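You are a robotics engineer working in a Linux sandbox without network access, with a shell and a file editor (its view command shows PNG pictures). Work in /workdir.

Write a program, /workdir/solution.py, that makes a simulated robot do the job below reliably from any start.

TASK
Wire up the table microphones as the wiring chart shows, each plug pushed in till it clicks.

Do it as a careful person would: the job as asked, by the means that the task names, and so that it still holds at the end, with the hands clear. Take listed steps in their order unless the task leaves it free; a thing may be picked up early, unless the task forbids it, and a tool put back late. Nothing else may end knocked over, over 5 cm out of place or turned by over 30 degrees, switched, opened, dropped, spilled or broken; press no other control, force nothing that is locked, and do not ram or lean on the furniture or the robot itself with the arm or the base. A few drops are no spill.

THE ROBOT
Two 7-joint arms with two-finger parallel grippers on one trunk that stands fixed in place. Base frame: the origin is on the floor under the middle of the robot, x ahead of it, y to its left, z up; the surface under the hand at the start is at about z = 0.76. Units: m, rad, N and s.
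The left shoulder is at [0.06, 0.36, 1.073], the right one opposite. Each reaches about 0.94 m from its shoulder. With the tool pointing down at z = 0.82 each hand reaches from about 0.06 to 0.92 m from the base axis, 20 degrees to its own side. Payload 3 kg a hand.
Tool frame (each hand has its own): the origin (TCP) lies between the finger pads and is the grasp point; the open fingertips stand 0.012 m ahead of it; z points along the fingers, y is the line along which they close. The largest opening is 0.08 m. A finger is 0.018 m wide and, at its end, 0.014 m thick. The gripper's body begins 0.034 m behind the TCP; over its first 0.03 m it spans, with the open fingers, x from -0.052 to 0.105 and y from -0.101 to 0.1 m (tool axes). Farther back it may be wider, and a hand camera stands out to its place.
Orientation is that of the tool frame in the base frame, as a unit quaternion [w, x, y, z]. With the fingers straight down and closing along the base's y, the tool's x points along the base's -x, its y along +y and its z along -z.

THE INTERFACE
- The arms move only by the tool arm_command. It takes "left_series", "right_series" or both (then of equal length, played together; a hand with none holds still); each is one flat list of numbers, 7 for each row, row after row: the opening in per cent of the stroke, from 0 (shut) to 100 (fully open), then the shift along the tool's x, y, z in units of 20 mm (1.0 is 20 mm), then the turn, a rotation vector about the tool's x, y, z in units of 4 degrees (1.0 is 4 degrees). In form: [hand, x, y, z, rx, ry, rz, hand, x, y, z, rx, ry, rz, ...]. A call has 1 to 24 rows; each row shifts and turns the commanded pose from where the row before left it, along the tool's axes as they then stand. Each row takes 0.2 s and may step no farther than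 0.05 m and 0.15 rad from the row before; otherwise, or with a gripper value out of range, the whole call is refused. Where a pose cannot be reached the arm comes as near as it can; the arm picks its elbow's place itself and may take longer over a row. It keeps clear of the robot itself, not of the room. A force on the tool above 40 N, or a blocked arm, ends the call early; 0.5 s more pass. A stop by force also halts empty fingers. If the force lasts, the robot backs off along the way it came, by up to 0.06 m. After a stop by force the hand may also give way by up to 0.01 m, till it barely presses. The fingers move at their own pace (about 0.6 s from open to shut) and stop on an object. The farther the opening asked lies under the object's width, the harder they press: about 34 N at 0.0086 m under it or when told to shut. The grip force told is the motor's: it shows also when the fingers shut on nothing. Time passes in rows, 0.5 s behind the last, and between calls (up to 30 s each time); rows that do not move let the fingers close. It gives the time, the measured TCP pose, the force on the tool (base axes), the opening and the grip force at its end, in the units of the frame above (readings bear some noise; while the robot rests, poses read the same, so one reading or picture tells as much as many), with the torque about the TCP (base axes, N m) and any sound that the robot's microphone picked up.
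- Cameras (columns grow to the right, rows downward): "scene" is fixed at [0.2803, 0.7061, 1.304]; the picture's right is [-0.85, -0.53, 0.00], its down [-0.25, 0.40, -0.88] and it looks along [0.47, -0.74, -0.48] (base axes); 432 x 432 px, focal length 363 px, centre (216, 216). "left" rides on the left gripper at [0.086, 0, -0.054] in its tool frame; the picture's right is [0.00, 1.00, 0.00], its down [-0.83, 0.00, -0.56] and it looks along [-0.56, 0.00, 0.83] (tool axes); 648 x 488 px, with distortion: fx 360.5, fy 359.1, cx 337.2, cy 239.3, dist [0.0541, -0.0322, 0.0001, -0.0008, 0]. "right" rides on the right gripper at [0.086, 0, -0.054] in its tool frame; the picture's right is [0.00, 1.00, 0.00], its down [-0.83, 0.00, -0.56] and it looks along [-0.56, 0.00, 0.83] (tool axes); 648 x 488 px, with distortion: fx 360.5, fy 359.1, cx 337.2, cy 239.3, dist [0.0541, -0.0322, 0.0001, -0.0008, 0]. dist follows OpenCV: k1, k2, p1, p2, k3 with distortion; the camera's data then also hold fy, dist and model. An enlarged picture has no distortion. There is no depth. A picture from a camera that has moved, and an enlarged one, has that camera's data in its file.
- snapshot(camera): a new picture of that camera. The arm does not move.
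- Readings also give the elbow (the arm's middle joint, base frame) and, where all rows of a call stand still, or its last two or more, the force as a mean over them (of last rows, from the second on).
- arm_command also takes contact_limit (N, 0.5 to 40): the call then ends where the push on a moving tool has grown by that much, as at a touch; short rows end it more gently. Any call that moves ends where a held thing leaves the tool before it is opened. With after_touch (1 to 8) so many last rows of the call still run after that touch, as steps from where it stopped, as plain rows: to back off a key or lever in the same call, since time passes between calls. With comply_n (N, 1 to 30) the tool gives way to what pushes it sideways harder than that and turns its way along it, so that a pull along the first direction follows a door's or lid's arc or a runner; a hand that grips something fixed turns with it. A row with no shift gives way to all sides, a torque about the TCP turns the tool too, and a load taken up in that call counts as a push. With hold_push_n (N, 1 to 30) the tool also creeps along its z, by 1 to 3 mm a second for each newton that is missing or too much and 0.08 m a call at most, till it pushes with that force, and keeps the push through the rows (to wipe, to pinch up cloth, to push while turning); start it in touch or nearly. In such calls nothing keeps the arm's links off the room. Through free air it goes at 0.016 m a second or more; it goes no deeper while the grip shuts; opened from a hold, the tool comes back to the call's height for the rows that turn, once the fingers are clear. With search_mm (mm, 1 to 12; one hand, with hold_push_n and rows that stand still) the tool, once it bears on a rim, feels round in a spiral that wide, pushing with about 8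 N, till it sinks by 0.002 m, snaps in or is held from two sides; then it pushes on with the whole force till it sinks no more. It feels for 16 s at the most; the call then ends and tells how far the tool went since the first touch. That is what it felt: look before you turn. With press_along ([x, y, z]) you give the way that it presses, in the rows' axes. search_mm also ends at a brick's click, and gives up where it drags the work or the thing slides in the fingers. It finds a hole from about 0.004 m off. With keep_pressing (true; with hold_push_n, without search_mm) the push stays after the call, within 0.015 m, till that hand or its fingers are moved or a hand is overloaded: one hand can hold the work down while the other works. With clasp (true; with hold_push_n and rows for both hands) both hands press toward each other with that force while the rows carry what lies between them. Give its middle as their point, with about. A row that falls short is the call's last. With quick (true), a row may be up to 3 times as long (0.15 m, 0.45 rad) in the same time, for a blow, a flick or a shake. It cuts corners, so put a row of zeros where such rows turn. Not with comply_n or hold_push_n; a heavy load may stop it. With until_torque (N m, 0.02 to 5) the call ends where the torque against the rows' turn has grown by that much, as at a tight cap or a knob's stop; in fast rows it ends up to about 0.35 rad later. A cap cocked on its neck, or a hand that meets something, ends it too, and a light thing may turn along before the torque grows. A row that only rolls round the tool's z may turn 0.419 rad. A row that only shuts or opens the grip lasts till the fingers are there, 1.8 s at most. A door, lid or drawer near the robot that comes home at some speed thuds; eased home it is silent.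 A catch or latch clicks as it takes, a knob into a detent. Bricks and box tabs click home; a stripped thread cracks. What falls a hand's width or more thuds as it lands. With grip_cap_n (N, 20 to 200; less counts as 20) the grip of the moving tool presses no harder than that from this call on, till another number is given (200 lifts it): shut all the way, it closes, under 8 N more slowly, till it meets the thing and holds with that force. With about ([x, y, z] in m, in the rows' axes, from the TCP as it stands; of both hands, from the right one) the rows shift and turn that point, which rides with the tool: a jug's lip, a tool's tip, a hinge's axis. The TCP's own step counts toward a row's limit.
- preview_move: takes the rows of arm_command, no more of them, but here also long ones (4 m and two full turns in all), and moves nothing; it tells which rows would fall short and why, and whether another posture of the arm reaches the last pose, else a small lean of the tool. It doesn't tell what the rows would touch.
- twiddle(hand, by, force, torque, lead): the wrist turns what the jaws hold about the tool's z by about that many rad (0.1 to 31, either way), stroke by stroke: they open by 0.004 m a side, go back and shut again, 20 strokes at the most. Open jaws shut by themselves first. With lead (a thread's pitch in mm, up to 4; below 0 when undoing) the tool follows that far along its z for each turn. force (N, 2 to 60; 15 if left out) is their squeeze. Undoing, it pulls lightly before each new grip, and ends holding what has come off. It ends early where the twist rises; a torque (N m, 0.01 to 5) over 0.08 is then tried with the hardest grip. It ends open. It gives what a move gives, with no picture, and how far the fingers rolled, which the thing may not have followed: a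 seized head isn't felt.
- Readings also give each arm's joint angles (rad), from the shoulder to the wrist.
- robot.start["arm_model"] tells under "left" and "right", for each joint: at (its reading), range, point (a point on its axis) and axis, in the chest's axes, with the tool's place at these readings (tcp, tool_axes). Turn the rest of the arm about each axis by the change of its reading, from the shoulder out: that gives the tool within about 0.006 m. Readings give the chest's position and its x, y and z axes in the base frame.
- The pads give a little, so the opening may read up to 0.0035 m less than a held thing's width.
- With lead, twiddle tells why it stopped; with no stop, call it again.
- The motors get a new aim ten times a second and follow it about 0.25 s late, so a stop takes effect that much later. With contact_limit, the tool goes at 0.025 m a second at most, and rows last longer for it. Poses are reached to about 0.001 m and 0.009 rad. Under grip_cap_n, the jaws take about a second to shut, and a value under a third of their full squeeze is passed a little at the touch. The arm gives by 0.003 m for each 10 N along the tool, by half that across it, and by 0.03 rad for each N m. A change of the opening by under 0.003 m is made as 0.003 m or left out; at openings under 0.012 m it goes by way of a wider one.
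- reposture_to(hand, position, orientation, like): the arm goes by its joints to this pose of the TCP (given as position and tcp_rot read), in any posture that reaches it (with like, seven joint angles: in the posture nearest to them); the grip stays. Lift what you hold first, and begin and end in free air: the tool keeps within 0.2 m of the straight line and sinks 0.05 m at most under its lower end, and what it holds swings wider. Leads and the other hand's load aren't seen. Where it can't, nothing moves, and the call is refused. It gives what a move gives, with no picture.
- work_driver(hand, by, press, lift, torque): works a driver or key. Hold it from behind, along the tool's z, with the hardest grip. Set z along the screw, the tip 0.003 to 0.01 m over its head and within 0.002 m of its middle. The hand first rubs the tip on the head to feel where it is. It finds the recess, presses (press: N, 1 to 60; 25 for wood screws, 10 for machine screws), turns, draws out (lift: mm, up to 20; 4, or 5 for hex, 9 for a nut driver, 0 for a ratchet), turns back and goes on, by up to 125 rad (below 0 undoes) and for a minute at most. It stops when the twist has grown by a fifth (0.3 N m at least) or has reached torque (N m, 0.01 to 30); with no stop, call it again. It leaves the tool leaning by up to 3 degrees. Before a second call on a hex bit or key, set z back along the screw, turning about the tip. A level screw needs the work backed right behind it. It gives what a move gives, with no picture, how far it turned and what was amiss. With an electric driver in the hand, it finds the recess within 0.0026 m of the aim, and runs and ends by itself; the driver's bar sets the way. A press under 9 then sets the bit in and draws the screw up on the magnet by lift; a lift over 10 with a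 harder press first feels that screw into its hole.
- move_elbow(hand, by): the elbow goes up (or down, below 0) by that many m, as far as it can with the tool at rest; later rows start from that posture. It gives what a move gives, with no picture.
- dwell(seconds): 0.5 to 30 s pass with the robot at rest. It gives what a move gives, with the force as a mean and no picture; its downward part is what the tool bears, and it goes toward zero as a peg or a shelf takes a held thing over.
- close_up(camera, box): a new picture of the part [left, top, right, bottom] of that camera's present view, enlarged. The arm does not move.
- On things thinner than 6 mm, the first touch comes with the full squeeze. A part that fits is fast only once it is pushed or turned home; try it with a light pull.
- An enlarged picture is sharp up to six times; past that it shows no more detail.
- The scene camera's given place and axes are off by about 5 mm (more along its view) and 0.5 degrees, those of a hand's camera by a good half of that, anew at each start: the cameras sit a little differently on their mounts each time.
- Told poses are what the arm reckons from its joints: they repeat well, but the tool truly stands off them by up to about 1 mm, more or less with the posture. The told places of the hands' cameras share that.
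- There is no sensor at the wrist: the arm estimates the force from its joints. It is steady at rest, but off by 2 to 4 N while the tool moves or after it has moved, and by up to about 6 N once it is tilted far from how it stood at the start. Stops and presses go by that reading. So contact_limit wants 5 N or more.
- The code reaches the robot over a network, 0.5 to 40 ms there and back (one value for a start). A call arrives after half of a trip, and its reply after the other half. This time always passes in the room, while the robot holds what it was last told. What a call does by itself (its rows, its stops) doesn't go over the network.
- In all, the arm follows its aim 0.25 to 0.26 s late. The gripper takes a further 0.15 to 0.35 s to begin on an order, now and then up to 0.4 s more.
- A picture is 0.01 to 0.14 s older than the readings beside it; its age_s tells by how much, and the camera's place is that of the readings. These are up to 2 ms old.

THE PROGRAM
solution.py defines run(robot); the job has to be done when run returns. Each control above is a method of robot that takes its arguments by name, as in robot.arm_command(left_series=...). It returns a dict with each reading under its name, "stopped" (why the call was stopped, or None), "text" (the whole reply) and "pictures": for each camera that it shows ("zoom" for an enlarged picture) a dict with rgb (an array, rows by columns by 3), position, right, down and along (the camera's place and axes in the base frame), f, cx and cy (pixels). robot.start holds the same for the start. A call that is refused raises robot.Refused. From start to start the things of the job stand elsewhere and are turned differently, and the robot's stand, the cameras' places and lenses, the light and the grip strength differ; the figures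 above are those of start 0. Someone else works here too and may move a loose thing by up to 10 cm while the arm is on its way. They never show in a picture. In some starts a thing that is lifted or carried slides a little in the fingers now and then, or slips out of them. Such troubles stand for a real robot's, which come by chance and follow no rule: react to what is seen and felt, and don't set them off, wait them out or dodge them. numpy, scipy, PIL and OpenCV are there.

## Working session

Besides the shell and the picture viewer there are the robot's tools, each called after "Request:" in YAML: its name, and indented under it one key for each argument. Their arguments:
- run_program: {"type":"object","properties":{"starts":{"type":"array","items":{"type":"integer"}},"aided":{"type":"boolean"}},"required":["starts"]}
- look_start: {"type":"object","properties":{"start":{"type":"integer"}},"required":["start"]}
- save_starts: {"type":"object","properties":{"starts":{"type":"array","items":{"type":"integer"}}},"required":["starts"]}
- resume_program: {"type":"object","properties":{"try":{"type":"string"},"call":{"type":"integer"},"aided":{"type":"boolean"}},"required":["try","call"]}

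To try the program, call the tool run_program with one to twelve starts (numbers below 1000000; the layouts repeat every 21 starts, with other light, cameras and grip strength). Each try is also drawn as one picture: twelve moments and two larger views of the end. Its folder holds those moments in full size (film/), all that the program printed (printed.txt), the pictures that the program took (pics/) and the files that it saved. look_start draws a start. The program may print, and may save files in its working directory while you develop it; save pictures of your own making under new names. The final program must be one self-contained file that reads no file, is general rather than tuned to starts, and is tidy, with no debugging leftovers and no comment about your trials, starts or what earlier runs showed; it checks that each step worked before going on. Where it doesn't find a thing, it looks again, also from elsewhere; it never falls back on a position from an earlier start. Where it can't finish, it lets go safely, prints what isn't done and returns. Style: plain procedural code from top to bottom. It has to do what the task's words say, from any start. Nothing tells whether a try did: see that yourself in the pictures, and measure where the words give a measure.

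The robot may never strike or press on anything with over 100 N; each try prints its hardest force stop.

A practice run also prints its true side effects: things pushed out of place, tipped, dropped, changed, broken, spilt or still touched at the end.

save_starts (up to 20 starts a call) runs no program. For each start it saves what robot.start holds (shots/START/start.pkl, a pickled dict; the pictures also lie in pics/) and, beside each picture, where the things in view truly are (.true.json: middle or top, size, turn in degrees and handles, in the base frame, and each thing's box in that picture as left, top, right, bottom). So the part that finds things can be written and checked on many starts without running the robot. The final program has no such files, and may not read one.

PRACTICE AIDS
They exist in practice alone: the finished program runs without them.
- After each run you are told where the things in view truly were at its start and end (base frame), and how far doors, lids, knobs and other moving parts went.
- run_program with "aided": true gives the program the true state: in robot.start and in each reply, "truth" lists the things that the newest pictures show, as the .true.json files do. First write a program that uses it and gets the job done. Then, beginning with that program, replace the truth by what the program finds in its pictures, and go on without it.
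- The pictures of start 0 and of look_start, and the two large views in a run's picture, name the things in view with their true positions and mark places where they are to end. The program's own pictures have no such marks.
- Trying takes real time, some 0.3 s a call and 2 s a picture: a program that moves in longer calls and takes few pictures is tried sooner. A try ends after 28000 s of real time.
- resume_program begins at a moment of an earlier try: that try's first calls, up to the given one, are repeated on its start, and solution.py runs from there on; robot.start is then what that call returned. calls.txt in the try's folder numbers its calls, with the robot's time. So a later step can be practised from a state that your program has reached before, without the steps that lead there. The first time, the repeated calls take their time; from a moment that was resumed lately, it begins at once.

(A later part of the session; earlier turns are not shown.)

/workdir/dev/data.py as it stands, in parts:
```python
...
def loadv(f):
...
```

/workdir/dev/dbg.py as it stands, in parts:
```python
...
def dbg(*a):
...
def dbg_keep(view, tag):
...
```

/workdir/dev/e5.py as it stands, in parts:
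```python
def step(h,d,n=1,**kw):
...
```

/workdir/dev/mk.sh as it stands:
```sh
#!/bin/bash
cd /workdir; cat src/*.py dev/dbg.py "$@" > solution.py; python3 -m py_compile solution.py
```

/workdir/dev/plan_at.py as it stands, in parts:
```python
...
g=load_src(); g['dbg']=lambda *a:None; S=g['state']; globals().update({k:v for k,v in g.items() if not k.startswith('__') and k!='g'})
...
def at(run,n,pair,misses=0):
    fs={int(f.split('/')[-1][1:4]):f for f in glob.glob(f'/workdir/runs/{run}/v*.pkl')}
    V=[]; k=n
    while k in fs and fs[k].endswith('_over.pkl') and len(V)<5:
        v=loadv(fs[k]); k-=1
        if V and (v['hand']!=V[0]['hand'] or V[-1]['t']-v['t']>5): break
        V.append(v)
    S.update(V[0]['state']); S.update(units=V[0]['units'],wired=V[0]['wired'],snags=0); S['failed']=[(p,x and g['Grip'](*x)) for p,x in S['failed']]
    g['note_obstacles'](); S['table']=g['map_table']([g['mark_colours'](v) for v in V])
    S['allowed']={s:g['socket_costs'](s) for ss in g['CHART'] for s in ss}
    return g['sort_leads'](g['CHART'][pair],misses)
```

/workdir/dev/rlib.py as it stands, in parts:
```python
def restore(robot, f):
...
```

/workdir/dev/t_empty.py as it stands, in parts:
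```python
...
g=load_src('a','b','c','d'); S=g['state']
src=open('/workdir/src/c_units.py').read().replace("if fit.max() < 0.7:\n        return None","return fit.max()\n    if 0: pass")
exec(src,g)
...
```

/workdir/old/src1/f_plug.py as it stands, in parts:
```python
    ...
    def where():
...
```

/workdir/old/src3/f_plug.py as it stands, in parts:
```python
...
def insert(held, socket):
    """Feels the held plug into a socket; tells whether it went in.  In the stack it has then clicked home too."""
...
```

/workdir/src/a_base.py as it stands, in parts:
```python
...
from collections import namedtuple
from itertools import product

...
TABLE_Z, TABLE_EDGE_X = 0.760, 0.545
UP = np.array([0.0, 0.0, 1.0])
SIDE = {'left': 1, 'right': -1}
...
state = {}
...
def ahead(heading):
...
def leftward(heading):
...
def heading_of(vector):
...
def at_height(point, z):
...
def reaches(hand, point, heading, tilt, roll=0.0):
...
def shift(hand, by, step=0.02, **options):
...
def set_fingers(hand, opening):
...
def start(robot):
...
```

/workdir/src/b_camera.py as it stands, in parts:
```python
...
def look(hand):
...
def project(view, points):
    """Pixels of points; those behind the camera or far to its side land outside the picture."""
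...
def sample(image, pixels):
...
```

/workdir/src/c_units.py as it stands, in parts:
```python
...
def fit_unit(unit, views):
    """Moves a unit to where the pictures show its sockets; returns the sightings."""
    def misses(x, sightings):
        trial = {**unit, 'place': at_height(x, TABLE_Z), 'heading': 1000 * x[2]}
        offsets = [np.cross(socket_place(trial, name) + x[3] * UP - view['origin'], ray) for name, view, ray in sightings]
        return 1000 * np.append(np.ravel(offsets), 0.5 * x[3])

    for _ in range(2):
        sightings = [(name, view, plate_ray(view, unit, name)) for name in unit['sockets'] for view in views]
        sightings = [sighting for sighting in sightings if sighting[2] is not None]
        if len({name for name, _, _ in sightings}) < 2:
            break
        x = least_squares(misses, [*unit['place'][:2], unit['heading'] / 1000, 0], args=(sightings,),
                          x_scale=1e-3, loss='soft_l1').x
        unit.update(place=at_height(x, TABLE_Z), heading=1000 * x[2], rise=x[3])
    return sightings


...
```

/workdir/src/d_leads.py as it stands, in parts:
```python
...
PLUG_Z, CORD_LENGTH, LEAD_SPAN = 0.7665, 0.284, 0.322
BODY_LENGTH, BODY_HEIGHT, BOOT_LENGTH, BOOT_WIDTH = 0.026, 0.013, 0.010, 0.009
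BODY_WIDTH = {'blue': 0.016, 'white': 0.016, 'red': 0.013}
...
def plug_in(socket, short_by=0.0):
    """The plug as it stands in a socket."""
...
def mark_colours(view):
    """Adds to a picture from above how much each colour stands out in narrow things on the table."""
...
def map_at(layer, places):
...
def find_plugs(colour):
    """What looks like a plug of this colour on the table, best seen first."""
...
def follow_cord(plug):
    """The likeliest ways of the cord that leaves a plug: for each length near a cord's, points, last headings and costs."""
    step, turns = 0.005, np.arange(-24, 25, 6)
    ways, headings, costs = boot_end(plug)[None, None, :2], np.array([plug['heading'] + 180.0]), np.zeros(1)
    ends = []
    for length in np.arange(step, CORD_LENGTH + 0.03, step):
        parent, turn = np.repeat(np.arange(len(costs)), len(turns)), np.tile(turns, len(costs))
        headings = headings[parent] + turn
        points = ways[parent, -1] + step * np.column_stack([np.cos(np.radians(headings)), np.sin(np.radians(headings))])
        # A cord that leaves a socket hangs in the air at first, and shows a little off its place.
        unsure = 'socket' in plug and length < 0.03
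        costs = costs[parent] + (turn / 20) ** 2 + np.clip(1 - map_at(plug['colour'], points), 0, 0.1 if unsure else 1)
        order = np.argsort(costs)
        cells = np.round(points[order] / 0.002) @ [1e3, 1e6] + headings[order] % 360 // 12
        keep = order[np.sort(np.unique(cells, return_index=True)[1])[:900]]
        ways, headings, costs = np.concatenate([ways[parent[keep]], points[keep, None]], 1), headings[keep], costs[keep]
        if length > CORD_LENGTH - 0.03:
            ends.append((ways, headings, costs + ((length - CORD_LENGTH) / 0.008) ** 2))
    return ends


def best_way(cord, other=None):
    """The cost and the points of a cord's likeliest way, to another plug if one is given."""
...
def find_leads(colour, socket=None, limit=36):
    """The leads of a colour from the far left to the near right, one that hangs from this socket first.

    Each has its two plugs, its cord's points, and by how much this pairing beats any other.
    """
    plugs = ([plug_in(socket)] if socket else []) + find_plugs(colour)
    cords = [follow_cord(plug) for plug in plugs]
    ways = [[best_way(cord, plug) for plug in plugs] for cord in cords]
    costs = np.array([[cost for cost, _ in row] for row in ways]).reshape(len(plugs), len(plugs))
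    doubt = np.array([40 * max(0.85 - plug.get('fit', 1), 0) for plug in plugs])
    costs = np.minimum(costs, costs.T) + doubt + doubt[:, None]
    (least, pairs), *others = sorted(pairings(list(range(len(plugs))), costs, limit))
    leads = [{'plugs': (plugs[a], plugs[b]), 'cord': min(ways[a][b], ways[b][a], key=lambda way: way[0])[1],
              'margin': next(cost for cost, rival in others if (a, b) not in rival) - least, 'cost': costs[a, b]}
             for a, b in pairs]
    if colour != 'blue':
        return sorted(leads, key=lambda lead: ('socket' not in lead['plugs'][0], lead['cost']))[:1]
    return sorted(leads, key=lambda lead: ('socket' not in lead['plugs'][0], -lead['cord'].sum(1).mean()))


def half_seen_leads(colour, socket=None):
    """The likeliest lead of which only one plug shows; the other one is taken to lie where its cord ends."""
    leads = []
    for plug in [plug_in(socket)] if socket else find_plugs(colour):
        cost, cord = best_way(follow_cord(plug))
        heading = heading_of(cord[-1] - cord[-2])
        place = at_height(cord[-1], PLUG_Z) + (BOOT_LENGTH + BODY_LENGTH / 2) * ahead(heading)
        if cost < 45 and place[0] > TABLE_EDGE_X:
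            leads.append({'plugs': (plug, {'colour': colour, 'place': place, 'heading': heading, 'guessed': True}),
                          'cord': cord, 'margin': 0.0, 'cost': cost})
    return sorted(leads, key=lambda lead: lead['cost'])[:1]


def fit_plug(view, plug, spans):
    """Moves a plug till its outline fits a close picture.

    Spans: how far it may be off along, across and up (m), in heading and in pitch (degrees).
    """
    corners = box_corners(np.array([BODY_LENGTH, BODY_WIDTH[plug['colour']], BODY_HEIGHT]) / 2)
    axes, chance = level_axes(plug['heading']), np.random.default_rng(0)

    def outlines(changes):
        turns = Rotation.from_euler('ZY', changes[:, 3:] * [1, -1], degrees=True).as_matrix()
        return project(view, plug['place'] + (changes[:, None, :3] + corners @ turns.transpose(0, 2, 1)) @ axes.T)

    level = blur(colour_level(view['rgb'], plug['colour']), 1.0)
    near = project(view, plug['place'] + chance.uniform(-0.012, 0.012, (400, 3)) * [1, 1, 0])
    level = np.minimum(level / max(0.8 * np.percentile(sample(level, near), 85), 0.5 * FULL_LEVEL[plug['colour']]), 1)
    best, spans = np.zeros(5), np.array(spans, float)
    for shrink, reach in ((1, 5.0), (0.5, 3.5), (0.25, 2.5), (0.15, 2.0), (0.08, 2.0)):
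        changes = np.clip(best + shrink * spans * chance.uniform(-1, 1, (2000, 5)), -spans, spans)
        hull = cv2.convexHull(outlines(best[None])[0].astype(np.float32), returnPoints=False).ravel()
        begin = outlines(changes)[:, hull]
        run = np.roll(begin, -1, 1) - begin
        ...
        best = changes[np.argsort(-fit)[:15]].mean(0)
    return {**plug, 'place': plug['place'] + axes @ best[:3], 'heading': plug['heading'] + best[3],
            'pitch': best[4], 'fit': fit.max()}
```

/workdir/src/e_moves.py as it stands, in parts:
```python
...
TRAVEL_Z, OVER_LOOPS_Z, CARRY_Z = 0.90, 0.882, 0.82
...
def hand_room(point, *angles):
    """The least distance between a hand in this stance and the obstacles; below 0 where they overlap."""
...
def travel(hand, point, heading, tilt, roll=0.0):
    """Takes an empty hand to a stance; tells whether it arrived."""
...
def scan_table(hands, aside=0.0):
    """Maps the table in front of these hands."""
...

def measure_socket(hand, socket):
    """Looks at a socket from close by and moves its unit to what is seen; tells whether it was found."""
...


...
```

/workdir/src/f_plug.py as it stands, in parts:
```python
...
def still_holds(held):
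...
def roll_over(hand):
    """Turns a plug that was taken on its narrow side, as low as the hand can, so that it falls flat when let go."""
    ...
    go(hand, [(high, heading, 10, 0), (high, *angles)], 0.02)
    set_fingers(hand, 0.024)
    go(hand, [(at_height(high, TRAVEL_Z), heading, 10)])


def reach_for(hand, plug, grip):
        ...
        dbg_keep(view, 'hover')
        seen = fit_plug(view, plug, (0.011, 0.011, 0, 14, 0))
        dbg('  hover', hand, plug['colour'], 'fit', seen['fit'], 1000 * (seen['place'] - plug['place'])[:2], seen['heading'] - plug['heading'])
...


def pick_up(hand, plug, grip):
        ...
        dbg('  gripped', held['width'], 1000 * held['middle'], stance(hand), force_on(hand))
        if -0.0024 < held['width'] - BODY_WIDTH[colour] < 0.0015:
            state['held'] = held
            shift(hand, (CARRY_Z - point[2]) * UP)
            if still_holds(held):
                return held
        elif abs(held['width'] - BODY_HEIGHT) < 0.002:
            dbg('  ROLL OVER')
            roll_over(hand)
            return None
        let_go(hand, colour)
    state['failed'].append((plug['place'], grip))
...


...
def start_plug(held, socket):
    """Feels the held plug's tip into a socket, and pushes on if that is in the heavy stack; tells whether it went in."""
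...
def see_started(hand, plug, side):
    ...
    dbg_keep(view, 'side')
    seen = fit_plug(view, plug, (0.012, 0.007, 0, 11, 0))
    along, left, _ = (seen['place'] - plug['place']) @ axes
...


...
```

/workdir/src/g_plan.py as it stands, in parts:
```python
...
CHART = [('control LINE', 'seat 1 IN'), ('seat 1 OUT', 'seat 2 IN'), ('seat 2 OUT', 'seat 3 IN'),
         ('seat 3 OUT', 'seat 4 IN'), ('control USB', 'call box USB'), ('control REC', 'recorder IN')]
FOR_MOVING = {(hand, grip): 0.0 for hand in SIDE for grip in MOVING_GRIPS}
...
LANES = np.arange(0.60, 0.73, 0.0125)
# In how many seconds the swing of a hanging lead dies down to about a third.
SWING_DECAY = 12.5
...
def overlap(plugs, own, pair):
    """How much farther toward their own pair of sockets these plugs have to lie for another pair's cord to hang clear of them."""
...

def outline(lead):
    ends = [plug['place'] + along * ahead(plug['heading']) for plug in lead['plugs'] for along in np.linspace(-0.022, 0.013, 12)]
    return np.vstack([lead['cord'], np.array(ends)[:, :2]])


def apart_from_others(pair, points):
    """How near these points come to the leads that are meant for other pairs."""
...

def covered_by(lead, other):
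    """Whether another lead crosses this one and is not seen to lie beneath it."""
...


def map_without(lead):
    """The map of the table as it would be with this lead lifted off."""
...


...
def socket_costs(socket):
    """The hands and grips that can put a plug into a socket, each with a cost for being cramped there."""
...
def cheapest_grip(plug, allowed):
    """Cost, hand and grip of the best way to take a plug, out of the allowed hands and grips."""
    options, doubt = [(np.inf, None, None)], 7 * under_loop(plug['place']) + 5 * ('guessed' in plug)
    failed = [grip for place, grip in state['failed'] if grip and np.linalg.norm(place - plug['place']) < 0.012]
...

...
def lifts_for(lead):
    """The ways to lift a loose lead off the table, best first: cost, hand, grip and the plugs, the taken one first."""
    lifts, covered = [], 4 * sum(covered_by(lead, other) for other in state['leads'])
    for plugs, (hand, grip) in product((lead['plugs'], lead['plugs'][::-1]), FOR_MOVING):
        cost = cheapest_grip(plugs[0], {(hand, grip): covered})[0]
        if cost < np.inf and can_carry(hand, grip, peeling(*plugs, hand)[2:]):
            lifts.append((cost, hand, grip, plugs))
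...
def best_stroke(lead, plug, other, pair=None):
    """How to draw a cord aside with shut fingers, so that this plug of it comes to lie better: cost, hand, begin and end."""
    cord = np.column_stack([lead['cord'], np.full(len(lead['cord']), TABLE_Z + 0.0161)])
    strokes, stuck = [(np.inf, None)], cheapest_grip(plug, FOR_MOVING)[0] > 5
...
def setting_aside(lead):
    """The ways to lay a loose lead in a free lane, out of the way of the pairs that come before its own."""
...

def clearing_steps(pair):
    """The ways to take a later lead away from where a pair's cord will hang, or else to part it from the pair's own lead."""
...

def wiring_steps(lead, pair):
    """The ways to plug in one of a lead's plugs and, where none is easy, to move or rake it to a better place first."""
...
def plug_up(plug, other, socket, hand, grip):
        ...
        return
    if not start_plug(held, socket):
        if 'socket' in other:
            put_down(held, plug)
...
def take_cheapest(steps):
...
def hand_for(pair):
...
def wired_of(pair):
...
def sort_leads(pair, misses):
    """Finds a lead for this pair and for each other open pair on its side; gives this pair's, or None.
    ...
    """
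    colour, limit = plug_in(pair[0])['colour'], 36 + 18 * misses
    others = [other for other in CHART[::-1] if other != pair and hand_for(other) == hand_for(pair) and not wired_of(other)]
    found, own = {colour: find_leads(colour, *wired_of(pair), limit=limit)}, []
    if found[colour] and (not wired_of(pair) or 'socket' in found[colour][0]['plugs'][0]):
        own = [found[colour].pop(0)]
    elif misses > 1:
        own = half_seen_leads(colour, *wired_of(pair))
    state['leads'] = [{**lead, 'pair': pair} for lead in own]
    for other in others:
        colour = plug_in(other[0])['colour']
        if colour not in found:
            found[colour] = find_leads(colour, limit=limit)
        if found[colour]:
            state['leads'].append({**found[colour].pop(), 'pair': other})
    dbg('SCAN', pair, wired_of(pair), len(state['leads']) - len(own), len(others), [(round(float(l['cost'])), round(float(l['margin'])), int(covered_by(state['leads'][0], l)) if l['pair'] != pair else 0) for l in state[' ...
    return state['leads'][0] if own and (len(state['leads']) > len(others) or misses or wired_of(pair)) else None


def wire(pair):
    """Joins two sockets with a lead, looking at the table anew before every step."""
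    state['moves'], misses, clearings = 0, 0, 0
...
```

```bash
cd /workdir; grep -n "STEP\|SCAN\|LAY\|ROLL\|thud\|CLEAR" runs/057_start143/log.txt | cut -c1-170 | tail -32
```

```text
346:[1644|509|c1540] SCAN ['control USB', 'call box USB'] ['control USB'] 0 0 []
347:[1651|513|c1548] SCAN ['control REC', 'recorder IN'] ['control REC'] 0 0 []
348:[1663|521|c1565] SCAN ['control REC', 'recorder IN'] ['control REC'] 0 0 []
349:[1676|529|c1582] SCAN ['control REC', 'recorder IN'] ['control REC'] 0 0 [[27, 0, 0]]
350:[1676|529|c1582]  STEP rake c9 L 0.70,0.57 > 0.65,0.59 of [[9.1, 'rake'], [11.1, 'g_up'], [15.0, 'plug']]
351:[1688|533|c1594] SCAN ['control REC', 'recorder IN'] ['control REC'] 0 0 []
352:[1700|541|c1611] SCAN ['control REC', 'recorder IN'] ['control REC'] 0 0 []
353:[1712|549|c1628] SCAN ['control REC', 'recorder IN'] ['control REC'] 0 0 [[37, 21, 0]]
354:[1712|549|c1628]  STEP recorder IN L20 c1 @0.62,0.57,128 of [[0.7, 'g_up']]
357:[1719|555|c1640] SCAN ['control REC', 'recorder IN'] ['control REC'] 0 0 [[6, 30, 0]]
358:[1719|555|c1640]  STEP rake c7 L 0.60,0.60 > 0.65,0.61 of [[7.0, 'rake'], [9.5, 'g_up'], [13.3, 'plug']]
359:[1731|559|c1652] SCAN ['control REC', 'recorder IN'] ['control REC'] 0 0 [[4, 32, 0]]
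360:[1731|559|c1652]  STEP rake c8 L 0.61,0.55 > 0.66,0.57 of [[8.1, 'rake'], [8.8, 'g_up'], [15.7, 'plug']]
361:[1741|563|c1664] SCAN ['control REC', 'recorder IN'] ['control REC'] 0 0 [[7, 29, 0]]
362:[1741|563|c1664]  STEP recorder IN L30b c6 @0.61,0.63,100 of [[6.0, 'g_up']]
370:[1770|571|c1696] SCAN ['control REC', 'recorder IN'] ['control REC'] 0 0 []
371:[1782|579|c1713] SCAN ['control REC', 'recorder IN'] ['control REC'] 0 0 [[28, 26, 0]]
372:[1782|579|c1713]  STEP rake c9 L 0.66,0.51 > 0.61,0.51 of [[8.6, 'rake'], [9.2, 'g_up'], [15.5, 'plug']]
373:[1797|583|c1726] SCAN ['control REC', 'recorder IN'] ['control REC'] 0 0 [[5, 31, 0]]
374:[1797|583|c1726]  STEP rake c10 L 0.62,0.54 > 0.67,0.57 of [[9.9, 'rake'], [12.4, 'g_up'], [20.0, 'plug']]
375:[1808|587|c1738] SCAN ['control REC', 'recorder IN'] ['control REC'] 0 0 [[5, 31, 0]]
376:[1808|587|c1738]  STEP rake c10 L 0.63,0.51 > 0.68,0.53 of [[10.5, 'rake'], [13.9, 'g_up'], [20.4, 'plug']]
377:[1818|591|c1750] SCAN ['control REC', 'recorder IN'] ['control REC'] 0 0 [[15, 21, 0]]
378:[1818|591|c1750]  STEP recorder IN L20 c0 @0.61,0.61,103 of [[0.4, 'g_up']]
381:[1826|597|c1762] SCAN ['control REC', 'recorder IN'] ['control REC'] 0 0 [[4, 32, 0]]
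382:[1826|597|c1762]  STEP rake c12 L 0.63,0.49 > 0.70,0.48 of [[11.8, 'rake'], [12.6, 'g_up'], [21.2, 'plug']]
383:[1839|601|c1774] SCAN ['control REC', 'recorder IN'] ['control REC'] 0 0 []
384:[1851|609|c1791] SCAN ['control REC', 'recorder IN'] ['control REC'] 0 0 []
385:[1864|617|c1808] SCAN ['control REC', 'recorder IN'] ['control REC'] 0 0 [[7, 0, 0]]
386:[1864|617|c1808]  STEP rake c20 L 0.63,0.52 > 0.70,0.54 of [[19.6, 'rake'], [21.9, 'g_up'], [31.9, 'plug']]
387:[1874|621|c1820] SCAN ['control REC', 'recorder IN'] ['control REC'] 0 0 []
388:[1886|629|c1837] SCAN ['control REC', 'recorder IN'] ['control REC'] 0 0 []
```

```bash
cd /workdir; grep -n "STEP\|SCAN\|LAY\|ROLL\|thud\|CLEAR" runs/057_start143/log.txt | cut -c1-150 | grep -n "USB" | head -12
```

```text
34:195:[768|108|c546] SCAN ['control USB', 'call box USB'] [] 1 1 [[4, 32, 0], [3, 33, 1]]
37:201:[807|113|c570] SCAN ['control USB', 'call box USB'] [] 1 1 [[3, 33, 0], [4, 32, 0]]
38:202:[807|113|c570]  STEP USB L30 c6 @0.60,0.55,97 of [[5.5, 'g_up'], [8.5, 'lead'], [12.0, 'g_up'], [13.7, 'rake'], [19.7, 'rake']]
39:214:[847|120|c601] SCAN ['control USB', 'call box USB'] ['control USB'] 1 1 []
40:215:[864|128|c618] SCAN ['control USB', 'call box USB'] ['control USB'] 1 1 []
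41:216:[886|136|c635] SCAN ['control USB', 'call box USB'] ['control USB'] 1 1 []
71:279:[1210|289|c1020] SCAN ['control USB', 'call box USB'] ['control USB'] 0 0 []
72:280:[1222|297|c1037] SCAN ['control USB', 'call box USB'] ['control USB'] 0 0 [[43, 6, 0]]
74:282:[1239|301|c1050] SCAN ['control USB', 'call box USB'] ['control USB'] 0 0 []
75:283:[1252|309|c1067] SCAN ['control USB', 'call box USB'] ['control USB'] 0 0 [[34, 20, 0]]
77:285:[1270|313|c1080] SCAN ['control USB', 'call box USB'] ['control USB'] 0 0 []
78:286:[1283|321|c1097] SCAN ['control USB', 'call box USB'] ['control USB'] 0 0 []
```

```bash
cd /workdir; python3 dev/maps2.py 1 1.0 057_start143:113,120
```

```text
(no output)
```

View /workdir/v/a.png

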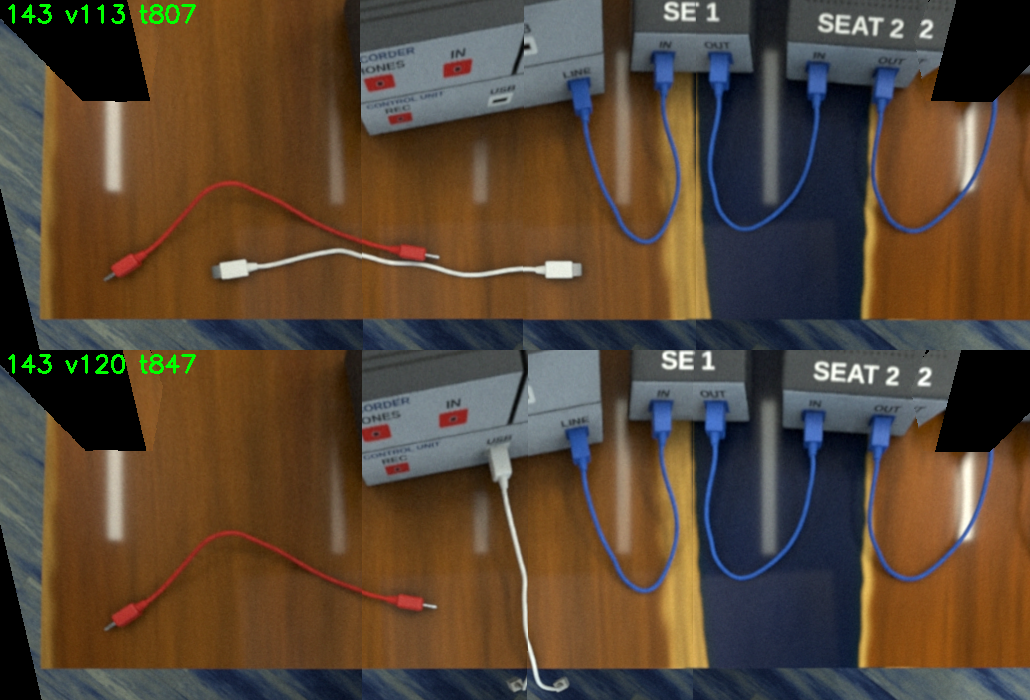

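```bash
cd /workdir; python3 - <<'EOF'
import re
def sub(f, a, b):
    s=open(f).read(); assert s.count(a)==1, (f, a, s.count(a)); open(f,'w').write(s.replace(a,b))
d='src/d_leads.py'
sub(d, """        # A cord that leaves a socket hangs in the air at first, and shows a little off its place.
        unsure = 'socket' in plug and length < 0.03
        costs = costs[parent] + (turn / 20) ** 2 + np.clip(1 - map_at(plug['colour'], points), 0, 0.1 if unsure else 1)
""", """        # A cord does not show in its place where it leaves a socket through the air, or hangs over the table's edge.
        most = 0.1 if 'socket' in plug and length < 0.03 else np.where(points[:, 0] < TABLE_EDGE_X, 0.3, 1)
        costs = costs[parent] + (turn / 20) ** 2 + np.clip(1 - map_at(plug['colour'], points), 0, most)
""")
sub(d, """    Each has its two plugs, its cord's points, and by how much this pairing beats any other.
""", """    Each has its two plugs, its cord's points from the first to the second, and by how much this pairing beats any other.
""")
sub(d, """    leads = [{'plugs': (plugs[a], plugs[b]), 'cord': min(ways[a][b], ways[b][a], key=lambda way: way[0])[1],
              'margin'""", """    leads = [{'plugs': (plugs[a], plugs[b]), 'cord': ways[a][b][1] if ways[a][b][0] < ways[b][a][0] else ways[b][a][1][::-1],
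              'margin'""")
s=open(d).read()
a=s.index('def half_seen_leads'); b=s.index('def fit_plug')
s=s[:a]+'''def half_seen_leads(colour, socket=None, hanging_only=True):
    """The likeliest further lead of which only one plug shows; the other one is taken to be where its cord ends or leaves the table."""
    leads, known = [], [plug['place'] for lead in state['leads'] for plug in lead['plugs']]
    for plug in [plug_in(socket)] if socket else find_plugs(colour):
        if any(np.linalg.norm(place - plug['place']) < 0.01 for place in known):
            continue
        cost, cord = best_way(follow_cord(plug))
        cord = cord[np.minimum.accumulate(cord[:, 0]) > min(TABLE_EDGE_X - 0.03, cord[1, 0] - 0.006)]
        heading = heading_of(cord[-1] - cord[-2])
        place = at_height(cord[-1], PLUG_Z) + (BOOT_LENGTH + BODY_LENGTH / 2) * ahead(heading)
        hangs = place[0] < TABLE_EDGE_X
        other = {'colour': colour, 'place': place, 'heading': heading, 'doubt': np.inf if hangs else 5}
        cost += 40 * max(0.85 - plug.get('fit', 1), 0)
        if cost < 25 if hangs else cost < 45 and not hanging_only:
            leads.append({'plugs': (plug, other), 'cord': cord, 'margin': 0.0, 'cost': cost, 'hangs': hangs})
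    return sorted(leads, key=lambda lead: lead['cost'])[:1]


def outline(lead):
    ends = [plug['place'] + along * ahead(plug['heading']) for plug in lead['plugs'] for along in np.linspace(-0.022, 0.013, 12)]
    return np.vstack([lead['cord'], np.array(ends)[:, :2]])


def cord_heights(views, lead):
    """How high each point of a cord lies: at that height two pictures show it in the same place."""
    patch = np.stack(np.meshgrid(np.linspace(-0.005, 0.005, 11), np.linspace(-0.002, 0.002, 5)), -1).reshape(-1, 2)
    rays = np.insert(lead['cord'][:, None] + patch, 2, PLUG_Z - 0.002, axis=-1) - views[0]['origin']
    heights = TABLE_Z + np.arange(-0.002, 0.018, 0.00025)
    places = views[0]['origin'] + np.multiply.outer(heights - views[0]['origin'][2], rays / rays[..., 2:])
    levels = np.array([sample(view[lead['plugs'][0]['colour']], project(view, places)) for view in views])
    levels -= levels.mean(-1, keepdims=True)
    return heights[(levels / np.linalg.norm(levels + 1e-4, axis=-1, keepdims=True)).prod(0).sum(-1).argmax(0)]


def lies_under(views, lead, other, meeting):
    """For each end of a lead, whether it is the lower one where it first meets another; a twisted pair changes places."""
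    gaps, way = cdist(lead['cord'], other['cord']), cdist(lead['cord'], meeting).min(1)
    rise = np.clip(cord_heights(views, lead) - cord_heights(views, other)[gaps.argmin(1)], -0.005, 0.005)
    weight = np.exp(-way / 0.015) * np.clip((gaps.min(1) - 0.005) / 0.004, 1e-6, 1)
    past = np.arange(len(way)) > np.flatnonzero(way < way.min() + 0.002).mean()
    return [np.average(rise, weights=weight * (side + 0.05)) < -0.0008 for side in (~past, past)]


'''+s[b:]
s=s.replace("""    return {**plug, 'place': plug['place'] + axes @ best[:3], 'heading': plug['heading'] + best[3],
            'pitch': best[4], 'fit': fit.max()}""","""    return {**plug, 'place': plug['place'] + axes @ best[:3], 'heading': plug['heading'] + best[3], 'fit': fit.max()}""")
open(d,'w').write(s)

e='src/e_moves.py'
sub(e, '''def measure_socket(hand, socket):''', '''def see_crossing(hand, leads):
    """Where two leads meet, looks at them from two places and notes with each whether it lies under the other."""
    meeting = outline(leads[0])[cdist(*map(outline, leads)).min(1) < 0.004]
    if len(meeting):
        views, (x, y) = [], meeting.mean(0)
        for back in (0, 0.13):
            travel(hand, np.array([min(x + 0.04, 0.68) - back, max(y * SIDE[hand], -0.1) * SIDE[hand], 0.93]), 0, 0)
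            view = look(hand)
            dbg_keep(view, 'cross')
            views.append(mark_colours(view))
        for lead, other in (leads, leads[::-1]):
            lead['under'][other['pair']] = lies_under(views, lead, other, meeting)
        dbg('  CROSS', x, y, [(l['plugs'][0]['colour'], l['plugs'][0]['place'][:2], [int(u) for u in l['under'][o['pair']]]) for l, o in (leads, leads[::-1])])


def measure_socket(hand, socket):''')

p='src/g_plan.py'
sub(p, '''def outline(lead):
    ends = [plug['place'] + along * ahead(plug['heading']) for plug in lead['plugs'] for along in np.linspace(-0.022, 0.013, 12)]
    return np.vstack([lead['cord'], np.array(ends)[:, :2]])


''', '')
s=open(p).read(); a=s.index('def covered_by'); b=s.index('def map_without')
s=s[:a]+'''def leads_over(lead):
    return [other for other in state['leads'] if any(lead['under'].get(other['pair'], ()))]


'''+s[b:]
open(p,'w').write(s)
sub(p, "5 * ('guessed' in plug)", "plug.get('doubt', 0)")
sub(p, """    lifts, covered = [], 4 * sum(covered_by(lead, other) for other in state['leads'])
    for plugs, (hand, grip) in product((lead['plugs'], lead['plugs'][::-1]), FOR_MOVING):
        cost = cheapest_grip(plugs[0], {(hand, grip): covered})[0]
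""", """    lifts = []
    for end, (hand, grip) in product((0, 1), FOR_MOVING):
        # A lead that is twisted round another only comes free when it is taken by the end that lies on top.
        covered = sum(8 * any(under) + 10 * (under[end] > under[1 - end]) for under in lead['under'].values())
        plugs = lead['plugs'][end], lead['plugs'][1 - end]
        cost = cheapest_grip(plugs[0], {(hand, grip): covered})[0]
""")
s=open(p).read(); a=s.index('def clearing_steps'); b=s.index('def wiring_steps')
s=s[:a]+'''def hauling_up(lead):
    """The ways to get a lead back whose plug hangs over the table's edge: by a lift or, if it is wired, by a long stroke across it."""
    if not wired_of(lead['pair']):
        return [step for step in setting_aside(lead) if step[0] < np.inf]
    steps = []
    for spot, side, hand in product(lead['cord'], (1, -1), SIDE):
        way = at_height(spot, RAKE_Z) + np.outer(np.linspace(-0.016, 0.19, 24), side * leftward(0))
        if all(reaches(hand, end, 0, 20) and hand_room(end, 0, 20) > 0.003 for end in way[::23]):
            steps.append((100 * abs(spot[0] - 0.65) + 3 * map_at('plugs', way).max() + 8 * any(map(under_loop, way[4:]))
                          + (hand != state['working']), rake, hand, way[0], way[-1]))
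    return steps


def clearing_steps(pair):
    """The ways to get a hanging lead back, or else to take a later lead from where a pair's cord will hang or from that pair's lead."""
    steps = [step for lead in state['leads'] if lead.get('hangs') for step in hauling_up(lead)]
    for lead in state['leads'] if not steps else ():
        amiss = overlap(lead['plugs'], lead['pair'], pair) if lead['pair'] != pair else 0
        ways = [step for step in (setting_aside(lead) if amiss > 0.015 else ())
                if step[0] < 36 and (step[1] is rake or overlap(step[-1], lead['pair'], pair) < amiss - 0.014)]
        for upper in leads_over(lead) if ways else ():
            ways += setting_aside(upper) if upper['pair'] == pair and not wired_of(pair) else []
        steps += ways
    for own in state['leads'] if not steps else ():
        for upper in leads_over(own) if own['pair'] == pair else ():
            steps += [step for step in setting_aside(upper) + ([] if wired_of(pair) else setting_aside(own)) if step[0] < 24]
    return steps


'''+s[b:]
s=s.replace("np.full(len(lead['cord']), TABLE_Z + 0.0161)","np.full(len(lead['cord']), RAKE_Z)")
s=s.replace("# In how many seconds the swing","# How high the hand stands when its fingertips draw a cord along the table.\nRAKE_Z = TABLE_Z + 0.0161\n# In how many seconds the swing")
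a=s.index("    colour, limit = plug_in(pair[0])['colour'], 36"); b=s.index('def wire(pair)')
s=s[:a]+'''    others = [other for other in CHART[::-1] if other != pair and hand_for(other) == hand_for(pair) and not wired_of(other)]
    found, state['leads'] = {}, []
    for sockets in [pair] + others:
        colour, wired = plug_in(sockets[0])['colour'], wired_of(sockets)
        if colour not in found:
            found[colour] = find_leads(colour, *wired, limit=36 + 18 * misses)
        if found[colour] and (not wired or 'socket' in found[colour][0]['plugs'][0]):
            leads = [found[colour].pop(0 if sockets == pair else -1)]
        else:
            leads = half_seen_leads(colour, *wired, hanging_only=sockets != pair or misses < 2)
        state['leads'] += [{**lead, 'pair': sockets, 'under': {}} for lead in leads]
    for leads in combinations(state['leads'], 2):
        see_crossing(hand_for(pair), leads)
    own = next((lead for lead in state['leads'] if lead['pair'] == pair), None)
    dbg('SCAN', pair, wired_of(pair), len(state['leads']) - bool(own), len(others), [(round(float(l['cost'])), round(float(l['margin'])), 'HANGS' if l.get('hangs') else len(leads_over(l))) for l in state['leads']] if own else [])
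    return own if len(state['leads']) > len(others) or misses or wired_of(pair) else None


'''+s[b:]
open(p,'w').write(s)
sub('src/a_base.py','from itertools import product','from itertools import combinations, product')

f='src/f_plug.py'
sub(f, """        if -0.0024 < held['width'] - BODY_WIDTH[colour] < 0.0015:
            state['held'] = held
            shift(hand, (CARRY_Z - point[2]) * UP)
            if still_holds(held):
                return held
        elif abs(held['width'] - BODY_HEIGHT) < 0.002:
            dbg('  ROLL OVER')
            roll_over(hand)
            return None
""", """        if BODY_HEIGHT - 0.0024 < held['width'] < BODY_WIDTH[colour] + 0.0015:
            state['held'] = held
            shift(hand, (CARRY_Z - point[2]) * UP)
            if still_holds(held):
                return held
""")
sub(f, """    set_fingers(hand, 0.024)
""", """    set_fingers(hand, 0.024)
    state['held'] = None
""")
sub(p, """    if not start_plug(held, socket):
        if 'socket' in other:""", """    if held['width'] < BODY_WIDTH[plug['colour']] - 0.0024:
        dbg('  ROLL OVER')
        roll_over(hand)
    elif not start_plug(held, socket):
        if 'socket' in other:""")
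EOF
grep -n "pitch\|guessed\|covered_by" src/*.py dev/t_sim.py dev/plan_at.py dev/rlib.py; cat dev/t_sim.py | head -80
```

```text
src/d_leads.py:236:    Spans: how far it may be off along, across and up (m), in heading and in pitch (degrees).
# t_sim.py layouts : the whole plan on a rough model of the leads (chains), no robot
import sys; sys.path.insert(0,'/workdir/dev')
from data import *
g=load_src(); S=g['state']; g['dbg']=g['dbg_step']=lambda *a:None
COL={'blue':(60,120,255),'white':(255,255,255),'red':(255,60,60)}
N=34; SEG=0.322/(N-1)
def chain(l):
    a,b=l['plugs']; c=l['cord']
    if np.linalg.norm(c[0]-a['place'][:2])>np.linalg.norm(c[-1]-a['place'][:2]): c=c[::-1]
    P=np.vstack([a['place'][:2],c,b['place'][:2]]); d=np.r_[0,np.cumsum(np.linalg.norm(np.diff(P,axis=0),axis=1))]
    s=np.linspace(0,d[-1],N); return {'colour':a['colour'],'P':np.c_[np.interp(s,d,P[:,0]),np.interp(s,d,P[:,1])],'sock':[None,None]}
def pull(ch,i,to):
    P=ch['P']; a=P[i].copy()
    for s in np.linspace(0,1,60):
        P[i]=a+s*(to-a)
        for rng,d in ((range(i+1,N),-1),(range(i-1,-1,-1),1)):
            for k in rng:
                if (k==0 and ch['sock'][0]) or (k==N-1 and ch['sock'][1]): break
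                v=P[k]-P[k+d]; P[k]=P[k+d]+v*min(1,SEG/np.linalg.norm(v))
def lead(ch):
    P=ch['P']; pl=[]
    for e,(i,j) in enumerate(((0,4),(-1,-5))):
        pl.append(g['plug_in'](ch['sock'][e]) if ch['sock'][e] else {'colour':ch['colour'],'place':np.r_[P[i],g['PLUG_Z']],'heading':g['heading_of'](P[i]-P[j])}); pl[-1]['id']=(ch,e)
    if ch['sock'][1]: pl=pl[::-1]
    s=np.linspace(2.4,N-3.4,57); return {'plugs':tuple(pl),'cord':np.c_[np.interp(s,range(N),P[:,0]),np.interp(s,range(N),P[:,1])],'margin':10,'cost':10}
def scan(hands,aside=0):
    sh=tuple(np.round((g['MAP_END']-g['MAP_CORNER'])/0.001).astype(int)); T={k:np.zeros(sh,np.float32) for k in ('cords','plugs','unseen','blue','white','red')}
    q=lambda p:tuple(int(v) for v in ((p[:2]-g['MAP_CORNER'])/0.001)[::-1])
    for ch in W:
        l=lead(ch); cv2.polylines(T['cords'],[np.array([q(p) for p in l['cord']])],False,1,4)
        for c in COL: cv2.polylines(T[c],[np.array([q(p) for p in ch['P']])],False,float(c==ch['colour']),5)
        for p in l['plugs']:
            for k in ('cords','plugs'): cv2.line(T[k],q(p['place']-.006*g['ahead'](p['heading'])),q(p['place']+.006*g['ahead'](p['heading'])),1,15)
    y=g['MAP_CORNER'][1]+0.001*np.arange(sh[1]); S['seen']=(-0.22 if 'right' not in hands else -9, 0.22 if 'left' not in hands else 9)
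    T['unseen'][:,(y<S['seen'][0])|(y>S['seen'][1])]=1; S['table']=T; S['working']=list(hands)[0]
def find(colour,socket=None,limit=0):
    L=[lead(ch) for ch in W if ch['colour']==colour and [s for s in ch['sock'] if s] in ([],[socket])]
    L=[l for l in L if all(S['seen'][0]<p['place'][1]<S['seen'][1] for p in l['plugs'])]
    return sorted(L,key=lambda l:('socket' not in l['plugs'][0],-l['cord'].sum(1).mean()))
def move_plug(plug,hand,grip,moved):
    ch,e=plug['id']; W.sort(key=lambda c:c is ch); pull(ch,e*(N-1),np.minimum(plug['place'][:2],[moved['place'][0],9])); pull(ch,e*(N-1),moved['place'][:2]); out.append(f"m{ch['colour'][0]}{hand[0].upper()}{'t' if grip.turn else ''}{'r' if grip.roll else ''}{cost[0]:.0f}")
def move_lead(hand,grip,plugs,moved):
    ch,e=plugs[0]['id']; W.sort(key=lambda c:c is ch); P=np.linspace(moved[0]['place'][:2],moved[1]['place'][:2],N); ch['P']=P[::-1].copy() if e else P
    out.append(f"h{ch['colour'][0]}{hand[0].upper()}{'t' if grip.turn else ''}{'r' if grip.roll else ''}{cost[0]:.0f}")
def rake(hand,a,b):
    S['failed'].append((a,None)); u=(b-a)[:2]/np.linalg.norm(b-a); spot=a[:2]+0.016*u
    ch=min(W,key=lambda ch:np.linalg.norm(ch['P']-spot,axis=1).min()); i=np.linalg.norm(ch['P']-spot,axis=1).argmin()
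    w=np.clip(1.05-5*SEG*np.abs(np.arange(N)-i),0,1)
    for e in (0,1):
        if ch['sock'][e]: w[e*(N-1)]=0
    ch['P']+=0.8*w[:,None]*(b[:2]-spot); out.append(f"k{ch['colour'][0]}{cost[0]:.0f}")
def plug_up(plug,other,socket,hand,grip):
    if len(S['wired']) in (0,2,8): ims.append(draw(str(LAY)))
    ch,e=plug['id']; h=g['plug_in'](socket); u=g['ahead'](h['heading'])[:2]; i=e*(N-1); d=1-2*e
    pull(ch,i,h['place'][:2]-0.05*u); pull(ch,i+5*d,h['place'][:2]-0.06*u)
    for k in range(5): ch['P'][i+k*d]=h['place'][:2]-SEG*k*u
    ch['sock'][e]=socket; S['wired'].append(socket); g['note_obstacles'](); out.append(f"[{hand[0].upper()}{cost[0]:.0f}]")
    if all(ch['sock']):
        a,b,t=g['loop_corners'](ch['sock'])[:,:2]; s=np.linspace(0,1,N)[:,None]; ch['P']=a+(b-a)*(1-np.cos(np.pi*s))/2+(t-(a+b)/2)*np.sin(np.pi*s)
cost=[0]; tc=g['take_cheapest']
def take(steps): cost[0]=min(s[0] for s in steps); return tc(steps)
g.update(scan_table=scan,find_leads=find,half_seen_leads=lambda *a:[],move_plug=move_plug,move_lead=move_lead,rake=rake,plug_up=plug_up,take_cheapest=take)
def draw(label):
    mid=np.mean([u['place'][1] for u in S['units'].values()]); px=lambda p:(int((mid+.82-p[1])/0.003),int((0.88-p[0])/0.003))
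    im=np.zeros((120,535,3),np.uint8); cv2.rectangle(im,px([1,mid+.8]),px([.548,mid-.76]),(40,40,40),-1)
    for u in S['units'].values():
        a=[u['place']+k*u['size'][1]/2*g['leftward'](u['heading'])+d*u['size'][0]*g['ahead'](u['heading']) for k,d in ((-1,0),(1,0),(1,1),(-1,1))]
        cv2.fillConvexPoly(im,np.array([px(p) for p in a]),(110,110,110))
    for ch in W:
        cv2.polylines(im,[np.array([px(p) for p in ch['P']])],False,COL[ch['colour']],1,cv2.LINE_AA)
        for p in lead(ch)['plugs']: cv2.line(im,px(p['place']-.011*g['ahead'](p['heading'])),px(p['place']+.015*g['ahead'](p['heading'])),COL[ch['colour']],3)
    cv2.putText(im,label,(4,16),0,0.5,(0,255,0),1); return im
ims=[]
for s in map(int,sys.argv[1].split(',')):
    LAY=s; units=layout(g,s)[1]; W=[chain(l) for l in pickle.load(open(f'/workdir/dev/cache/leads{s}.pkl','rb'))]
    if len(W)<6: continue
    for u in units.values(): u['first place']=u['place']
    S.update(units=units,wired=[],failed=[],working='left',snags=0); g['note_obstacles'](); out=[]; t0=time.time()
    for k,pair in enumerate(g['CHART']):
        g['wire'](pair); out.append('|')
```

```bash
cd /workdir; nproc; python3 - <<'EOF'
def sub(f, a, b):
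    s=open(f).read(); assert s.count(a)==1, (f, a, s.count(a)); open(f,'w').write(s.replace(a,b))
d='src/d_leads.py'
sub(d, '''    """Moves a plug till its outline fits a close picture.

    Spans: how far it may be off along, across and up (m), in heading and in pitch (degrees).
    """
''', '''    """Moves a plug till its outline fits a close picture; spans tell how far it may be off along, across and in heading."""
''')
sub(d, """        turns = Rotation.from_euler('ZY', changes[:, 3:] * [1, -1], degrees=True).as_matrix()
        return project(view, plug['place'] + (changes[:, None, :3] + corners @ turns.transpose(0, 2, 1)) @ axes.T)
""", """        turns = Rotation.from_rotvec(changes * UP, degrees=True).as_matrix()
        return project(view, plug['place'] + (changes[:, None] * [1, 1, 0] + corners @ turns.transpose(0, 2, 1)) @ axes.T)
""")
sub(d, "best, spans = np.zeros(5), np.array(spans, float)", "best, spans = np.zeros(3), np.array(spans, float)")
sub(d, "chance.uniform(-1, 1, (2000, 5))", "chance.uniform(-1, 1, (2000, 3))")
sub(d, "plug['place'] + axes @ best[:3], 'heading': plug['heading'] + best[3], 'fit'", "plug['place'] + axes[:, :2] @ best[:2], 'heading': plug['heading'] + best[2], 'fit'")
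f='src/f_plug.py'
sub(f, "(0.011, 0.011, 0, 14, 0)", "(0.011, 0.011, 14)")
sub(f, "(0.012, 0.007, 0, 11, 0)", "(0.012, 0.007, 11)")
sub('src/g_plan.py', "            ways += setting_aside(upper) if upper['pair'] == pair and not wired_of(pair) else []\n", "            ways += [] if wired_of(upper['pair']) else setting_aside(upper)\n")
sub('src/c_units.py', ", heading=1000 * x[2], rise=x[3])\n    return sightings\n", ", heading=1000 * x[2])\n")
sub('src/c_units.py', "its sockets; returns the sightings.", "its sockets.")
sub('dev/plan_at.py', "S=g['state'];", "g['see_crossing']=g['dbg_keep']=g['dbg']; S=g['state'];")
EOF
cat > dev/t_scans.py <<'EOF'
import sys,re,ast; sys.path.insert(0,'/workdir/dev')
from plan_at import *
from multiprocessing import Pool
def one(job):
    run,n,pair,ns,no,old=job
    try: own=at(run,n,pair)
    except Exception as e: return run,n,'ERR',repr(e)
    L=S['leads']; new=[(round(float(l['cost'])),'H' if l.get('hangs') else '') for l in L]
    was=ns+bool(old)
    if len(L)!=was or any(l.get('hangs') for l in L) or (old and max(abs(a[0]-b[0]) for a,b in zip(old,new))>3): return run,n,pair,old,ns,no,new,[np.round(l['plugs'][1]['place'],2) for l in L if l.get('hangs')]
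jobs=[]
for pat in sys.argv[1:]:
  for d in sorted(glob.glob('/workdir/runs/'+pat)):
    for line in open(d+'/log.txt'):
        m=re.match(r"\[\d+\|(\d+)\|c\d+\] SCAN (\[.*?\]) (\[.*?\]) (\d) (\d) (.*)",line)
        if m: jobs.append((d.split('/')[-1],int(m[1]),CHART.index(tuple(ast.literal_eval(m[2]))),int(m[4]),int(m[5]),ast.literal_eval(m[6])))
print(len(jobs))
with Pool(3) as p:
    for r in p.imap(one,jobs):
        if r: print(*r,flush=True)
EOF
python3 - <<'EOF'
import sys; sys.path.insert(0,'/workdir/dev')
from plan_at import *
for r,n,p in (('063_start36',72,2),('063_start36',100,3),('057_start143',120,4)):
    own=at(r,n,p)
    for l in S['leads']: print(r,n,l['pair'],l['cost'],l.get('hangs'),[(q['place'],round(q['heading'])) for q in l['plugs']])
    for s in sorted(clearing_steps(CHART[p]),key=lambda s:s[0])[:2]: print(s)
for s in (2,8,9,12,14,15,16):
    d=f'/workdir/runs/064_start{s}/'
    C=[loadv(f) for f in sorted(glob.glob(d+'v*_cross.pkl'))]
    z=loadv(sorted(glob.glob(d+'v*_zoom.pkl'))[0]); S.update(units=z['units'],wired=[]); A,B=z['leads']
    meeting=outline(A)[cdist(outline(A),outline(B)).min(1)<0.004]
    V=[mark_colours(C[3]),mark_colours(C[1])]
    print(s,[(a['cord'][0],lies_under(V,a,b,meeting)) for a,b in ((A,B),(B,A))])
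EOF
```

```text
2
063_start36 72 ('seat 2 OUT', 'seat 3 IN') 3.2639237318298533 None [(array([ 0.706, -0.474,  0.766]), 64), (array([ 0.7  , -0.793,  0.766]), -87)]
063_start36 72 ('seat 3 OUT', 'seat 4 IN') 11.549493105411527 True [(array([ 0.663, -0.411,  0.766]), -23), (array([ 0.5  , -0.325,  0.766]), 139)]
(np.float64(2.9049409949612968), <function move_lead at 0x7ff685f5fce0>, 'right', Grip(tilt=20, roll=0, turn=0, back=0.005, lift=0.0055, dislike=0.0), ({'colour': 'blue', 'place': array([ 0.663, -0.411,  0.766]), 'heading': np.float64(-23.0), 'fit': np.float64(0.9632536092500519)}, {'colour': 'blue', 'place': array([ 0.5  , -0.325,  0.766]), 'heading': np.float64(138.99999999999983), 'doubt': inf}), [{'colour': 'blue', 'place': array([ 0.6  , -0.693,  0.766]), 'heading': -90}, {'colour': 'blue', 'place': array([ 0.6  , -0.371,  0.766]), 'heading': 90}])
063_start36 100 ('seat 3 OUT', 'seat 4 IN') 10.299999999999994 True [(array([ 0.667, -0.376,  0.766]), -3), (array([ 0.496, -0.347,  0.766]), 159)]
(np.float64(2.8378723805067527), <function move_lead at 0x7ff685f5fce0>, 'right', Grip(tilt=20, roll=0, turn=0, back=0.005, lift=0.0055, dislike=0.0), ({'colour': 'blue', 'place': array([ 0.667, -0.376,  0.766]), 'heading': np.float64(-3.0), 'fit': np.float64(0.9429822151971574)}, {'colour': 'blue', 'place': array([ 0.496, -0.347,  0.766]), 'heading': np.float64(158.99999999999997), 'doubt': inf}), [{'colour': 'blue', 'place': array([ 0.6  , -0.693,  0.766]), 'heading': -90}, {'colour': 'blue', 'place': array([ 0.6  , -0.371,  0.766]), 'heading': 90}])
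057_start143 120 ('control USB', 'call box USB') 17.735499551594263 True [(array([0.748, 0.282, 0.784]), 11), (array([0.496, 0.243, 0.766]), -175)]
057_start143 120 ('control REC', 'recorder IN') 2.372327607819158 None [(array([0.618, 0.37 , 0.766]), -100), (array([0.605, 0.655, 0.766]), 123)]
(np.float64(0.2902023566637162), <function rake at 0x7ff685f5dee0>, 'left', array([0.652, 0.244, 0.776]), array([0.652, 0.45 , 0.776]))
(np.float64(0.31494175066810914), <function rake at 0x7ff685f5dee0>, 'left', array([0.647, 0.243, 0.776]), array([0.647, 0.449, 0.776]))
2 [(array([ 0.648, -0.54 ]), [np.True_, np.True_]), (array([ 0.613, -0.502]), [np.False_, np.False_])]
8 [(array([ 0.753, -0.638]), [np.False_, np.False_]), (array([ 0.727, -0.348]), [np.True_, np.True_])]
9 [(array([ 0.701, -0.575]), [np.False_, np.False_]), (array([ 0.744, -0.508]), [np.True_, np.True_])]
12 [(array([ 0.719, -0.08 ]), [np.False_, np.False_]), (array([ 0.7  , -0.007]), [np.True_, np.True_])]
14 [(array([ 0.654, -0.527]), [np.False_, np.False_]), (array([ 0.697, -0.519]), [np.True_, np.True_])]
15 [(array([ 0.654, -0.218]), [np.False_, np.True_]), (array([ 0.569, -0.127]), [np.True_, np.False_])]
16 [(array([ 0.734, -0.448]), [np.True_, np.True_]), (array([ 0.777, -0.074]), [np.False_, np.False_])]
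```

```bash
cd /workdir; cat > dev/rX.py <<'EOF'

def run(robot):
    t = robot.start['t']
    f, k = ('063_start36/v072_over.pkl', 3) if t < 700 else ('057_start143/v120_over.pkl', 4)
    restore(robot, f); state.update(snags=0, failed=[], latched={s: True for s in state['wired']})
    if k == 3:
        state['moves'] = 0
        scan_table(['right']); state['allowed'] = {socket: socket_costs(socket) for sockets in CHART for socket in sockets}
        sort_leads(CHART[2], 0); take_cheapest(clearing_steps(CHART[2]))
        wire(CHART[2])
    wire(CHART[k])
    dbg('END', state['wired'])
EOF
dev/mk.sh dev/rlib.py dev/rX.py; (python3 dev/t_scans.py '063_*' '062_*' '057_*' > v/scans.txt 2>&1 &)
```

```text
(no output)
```

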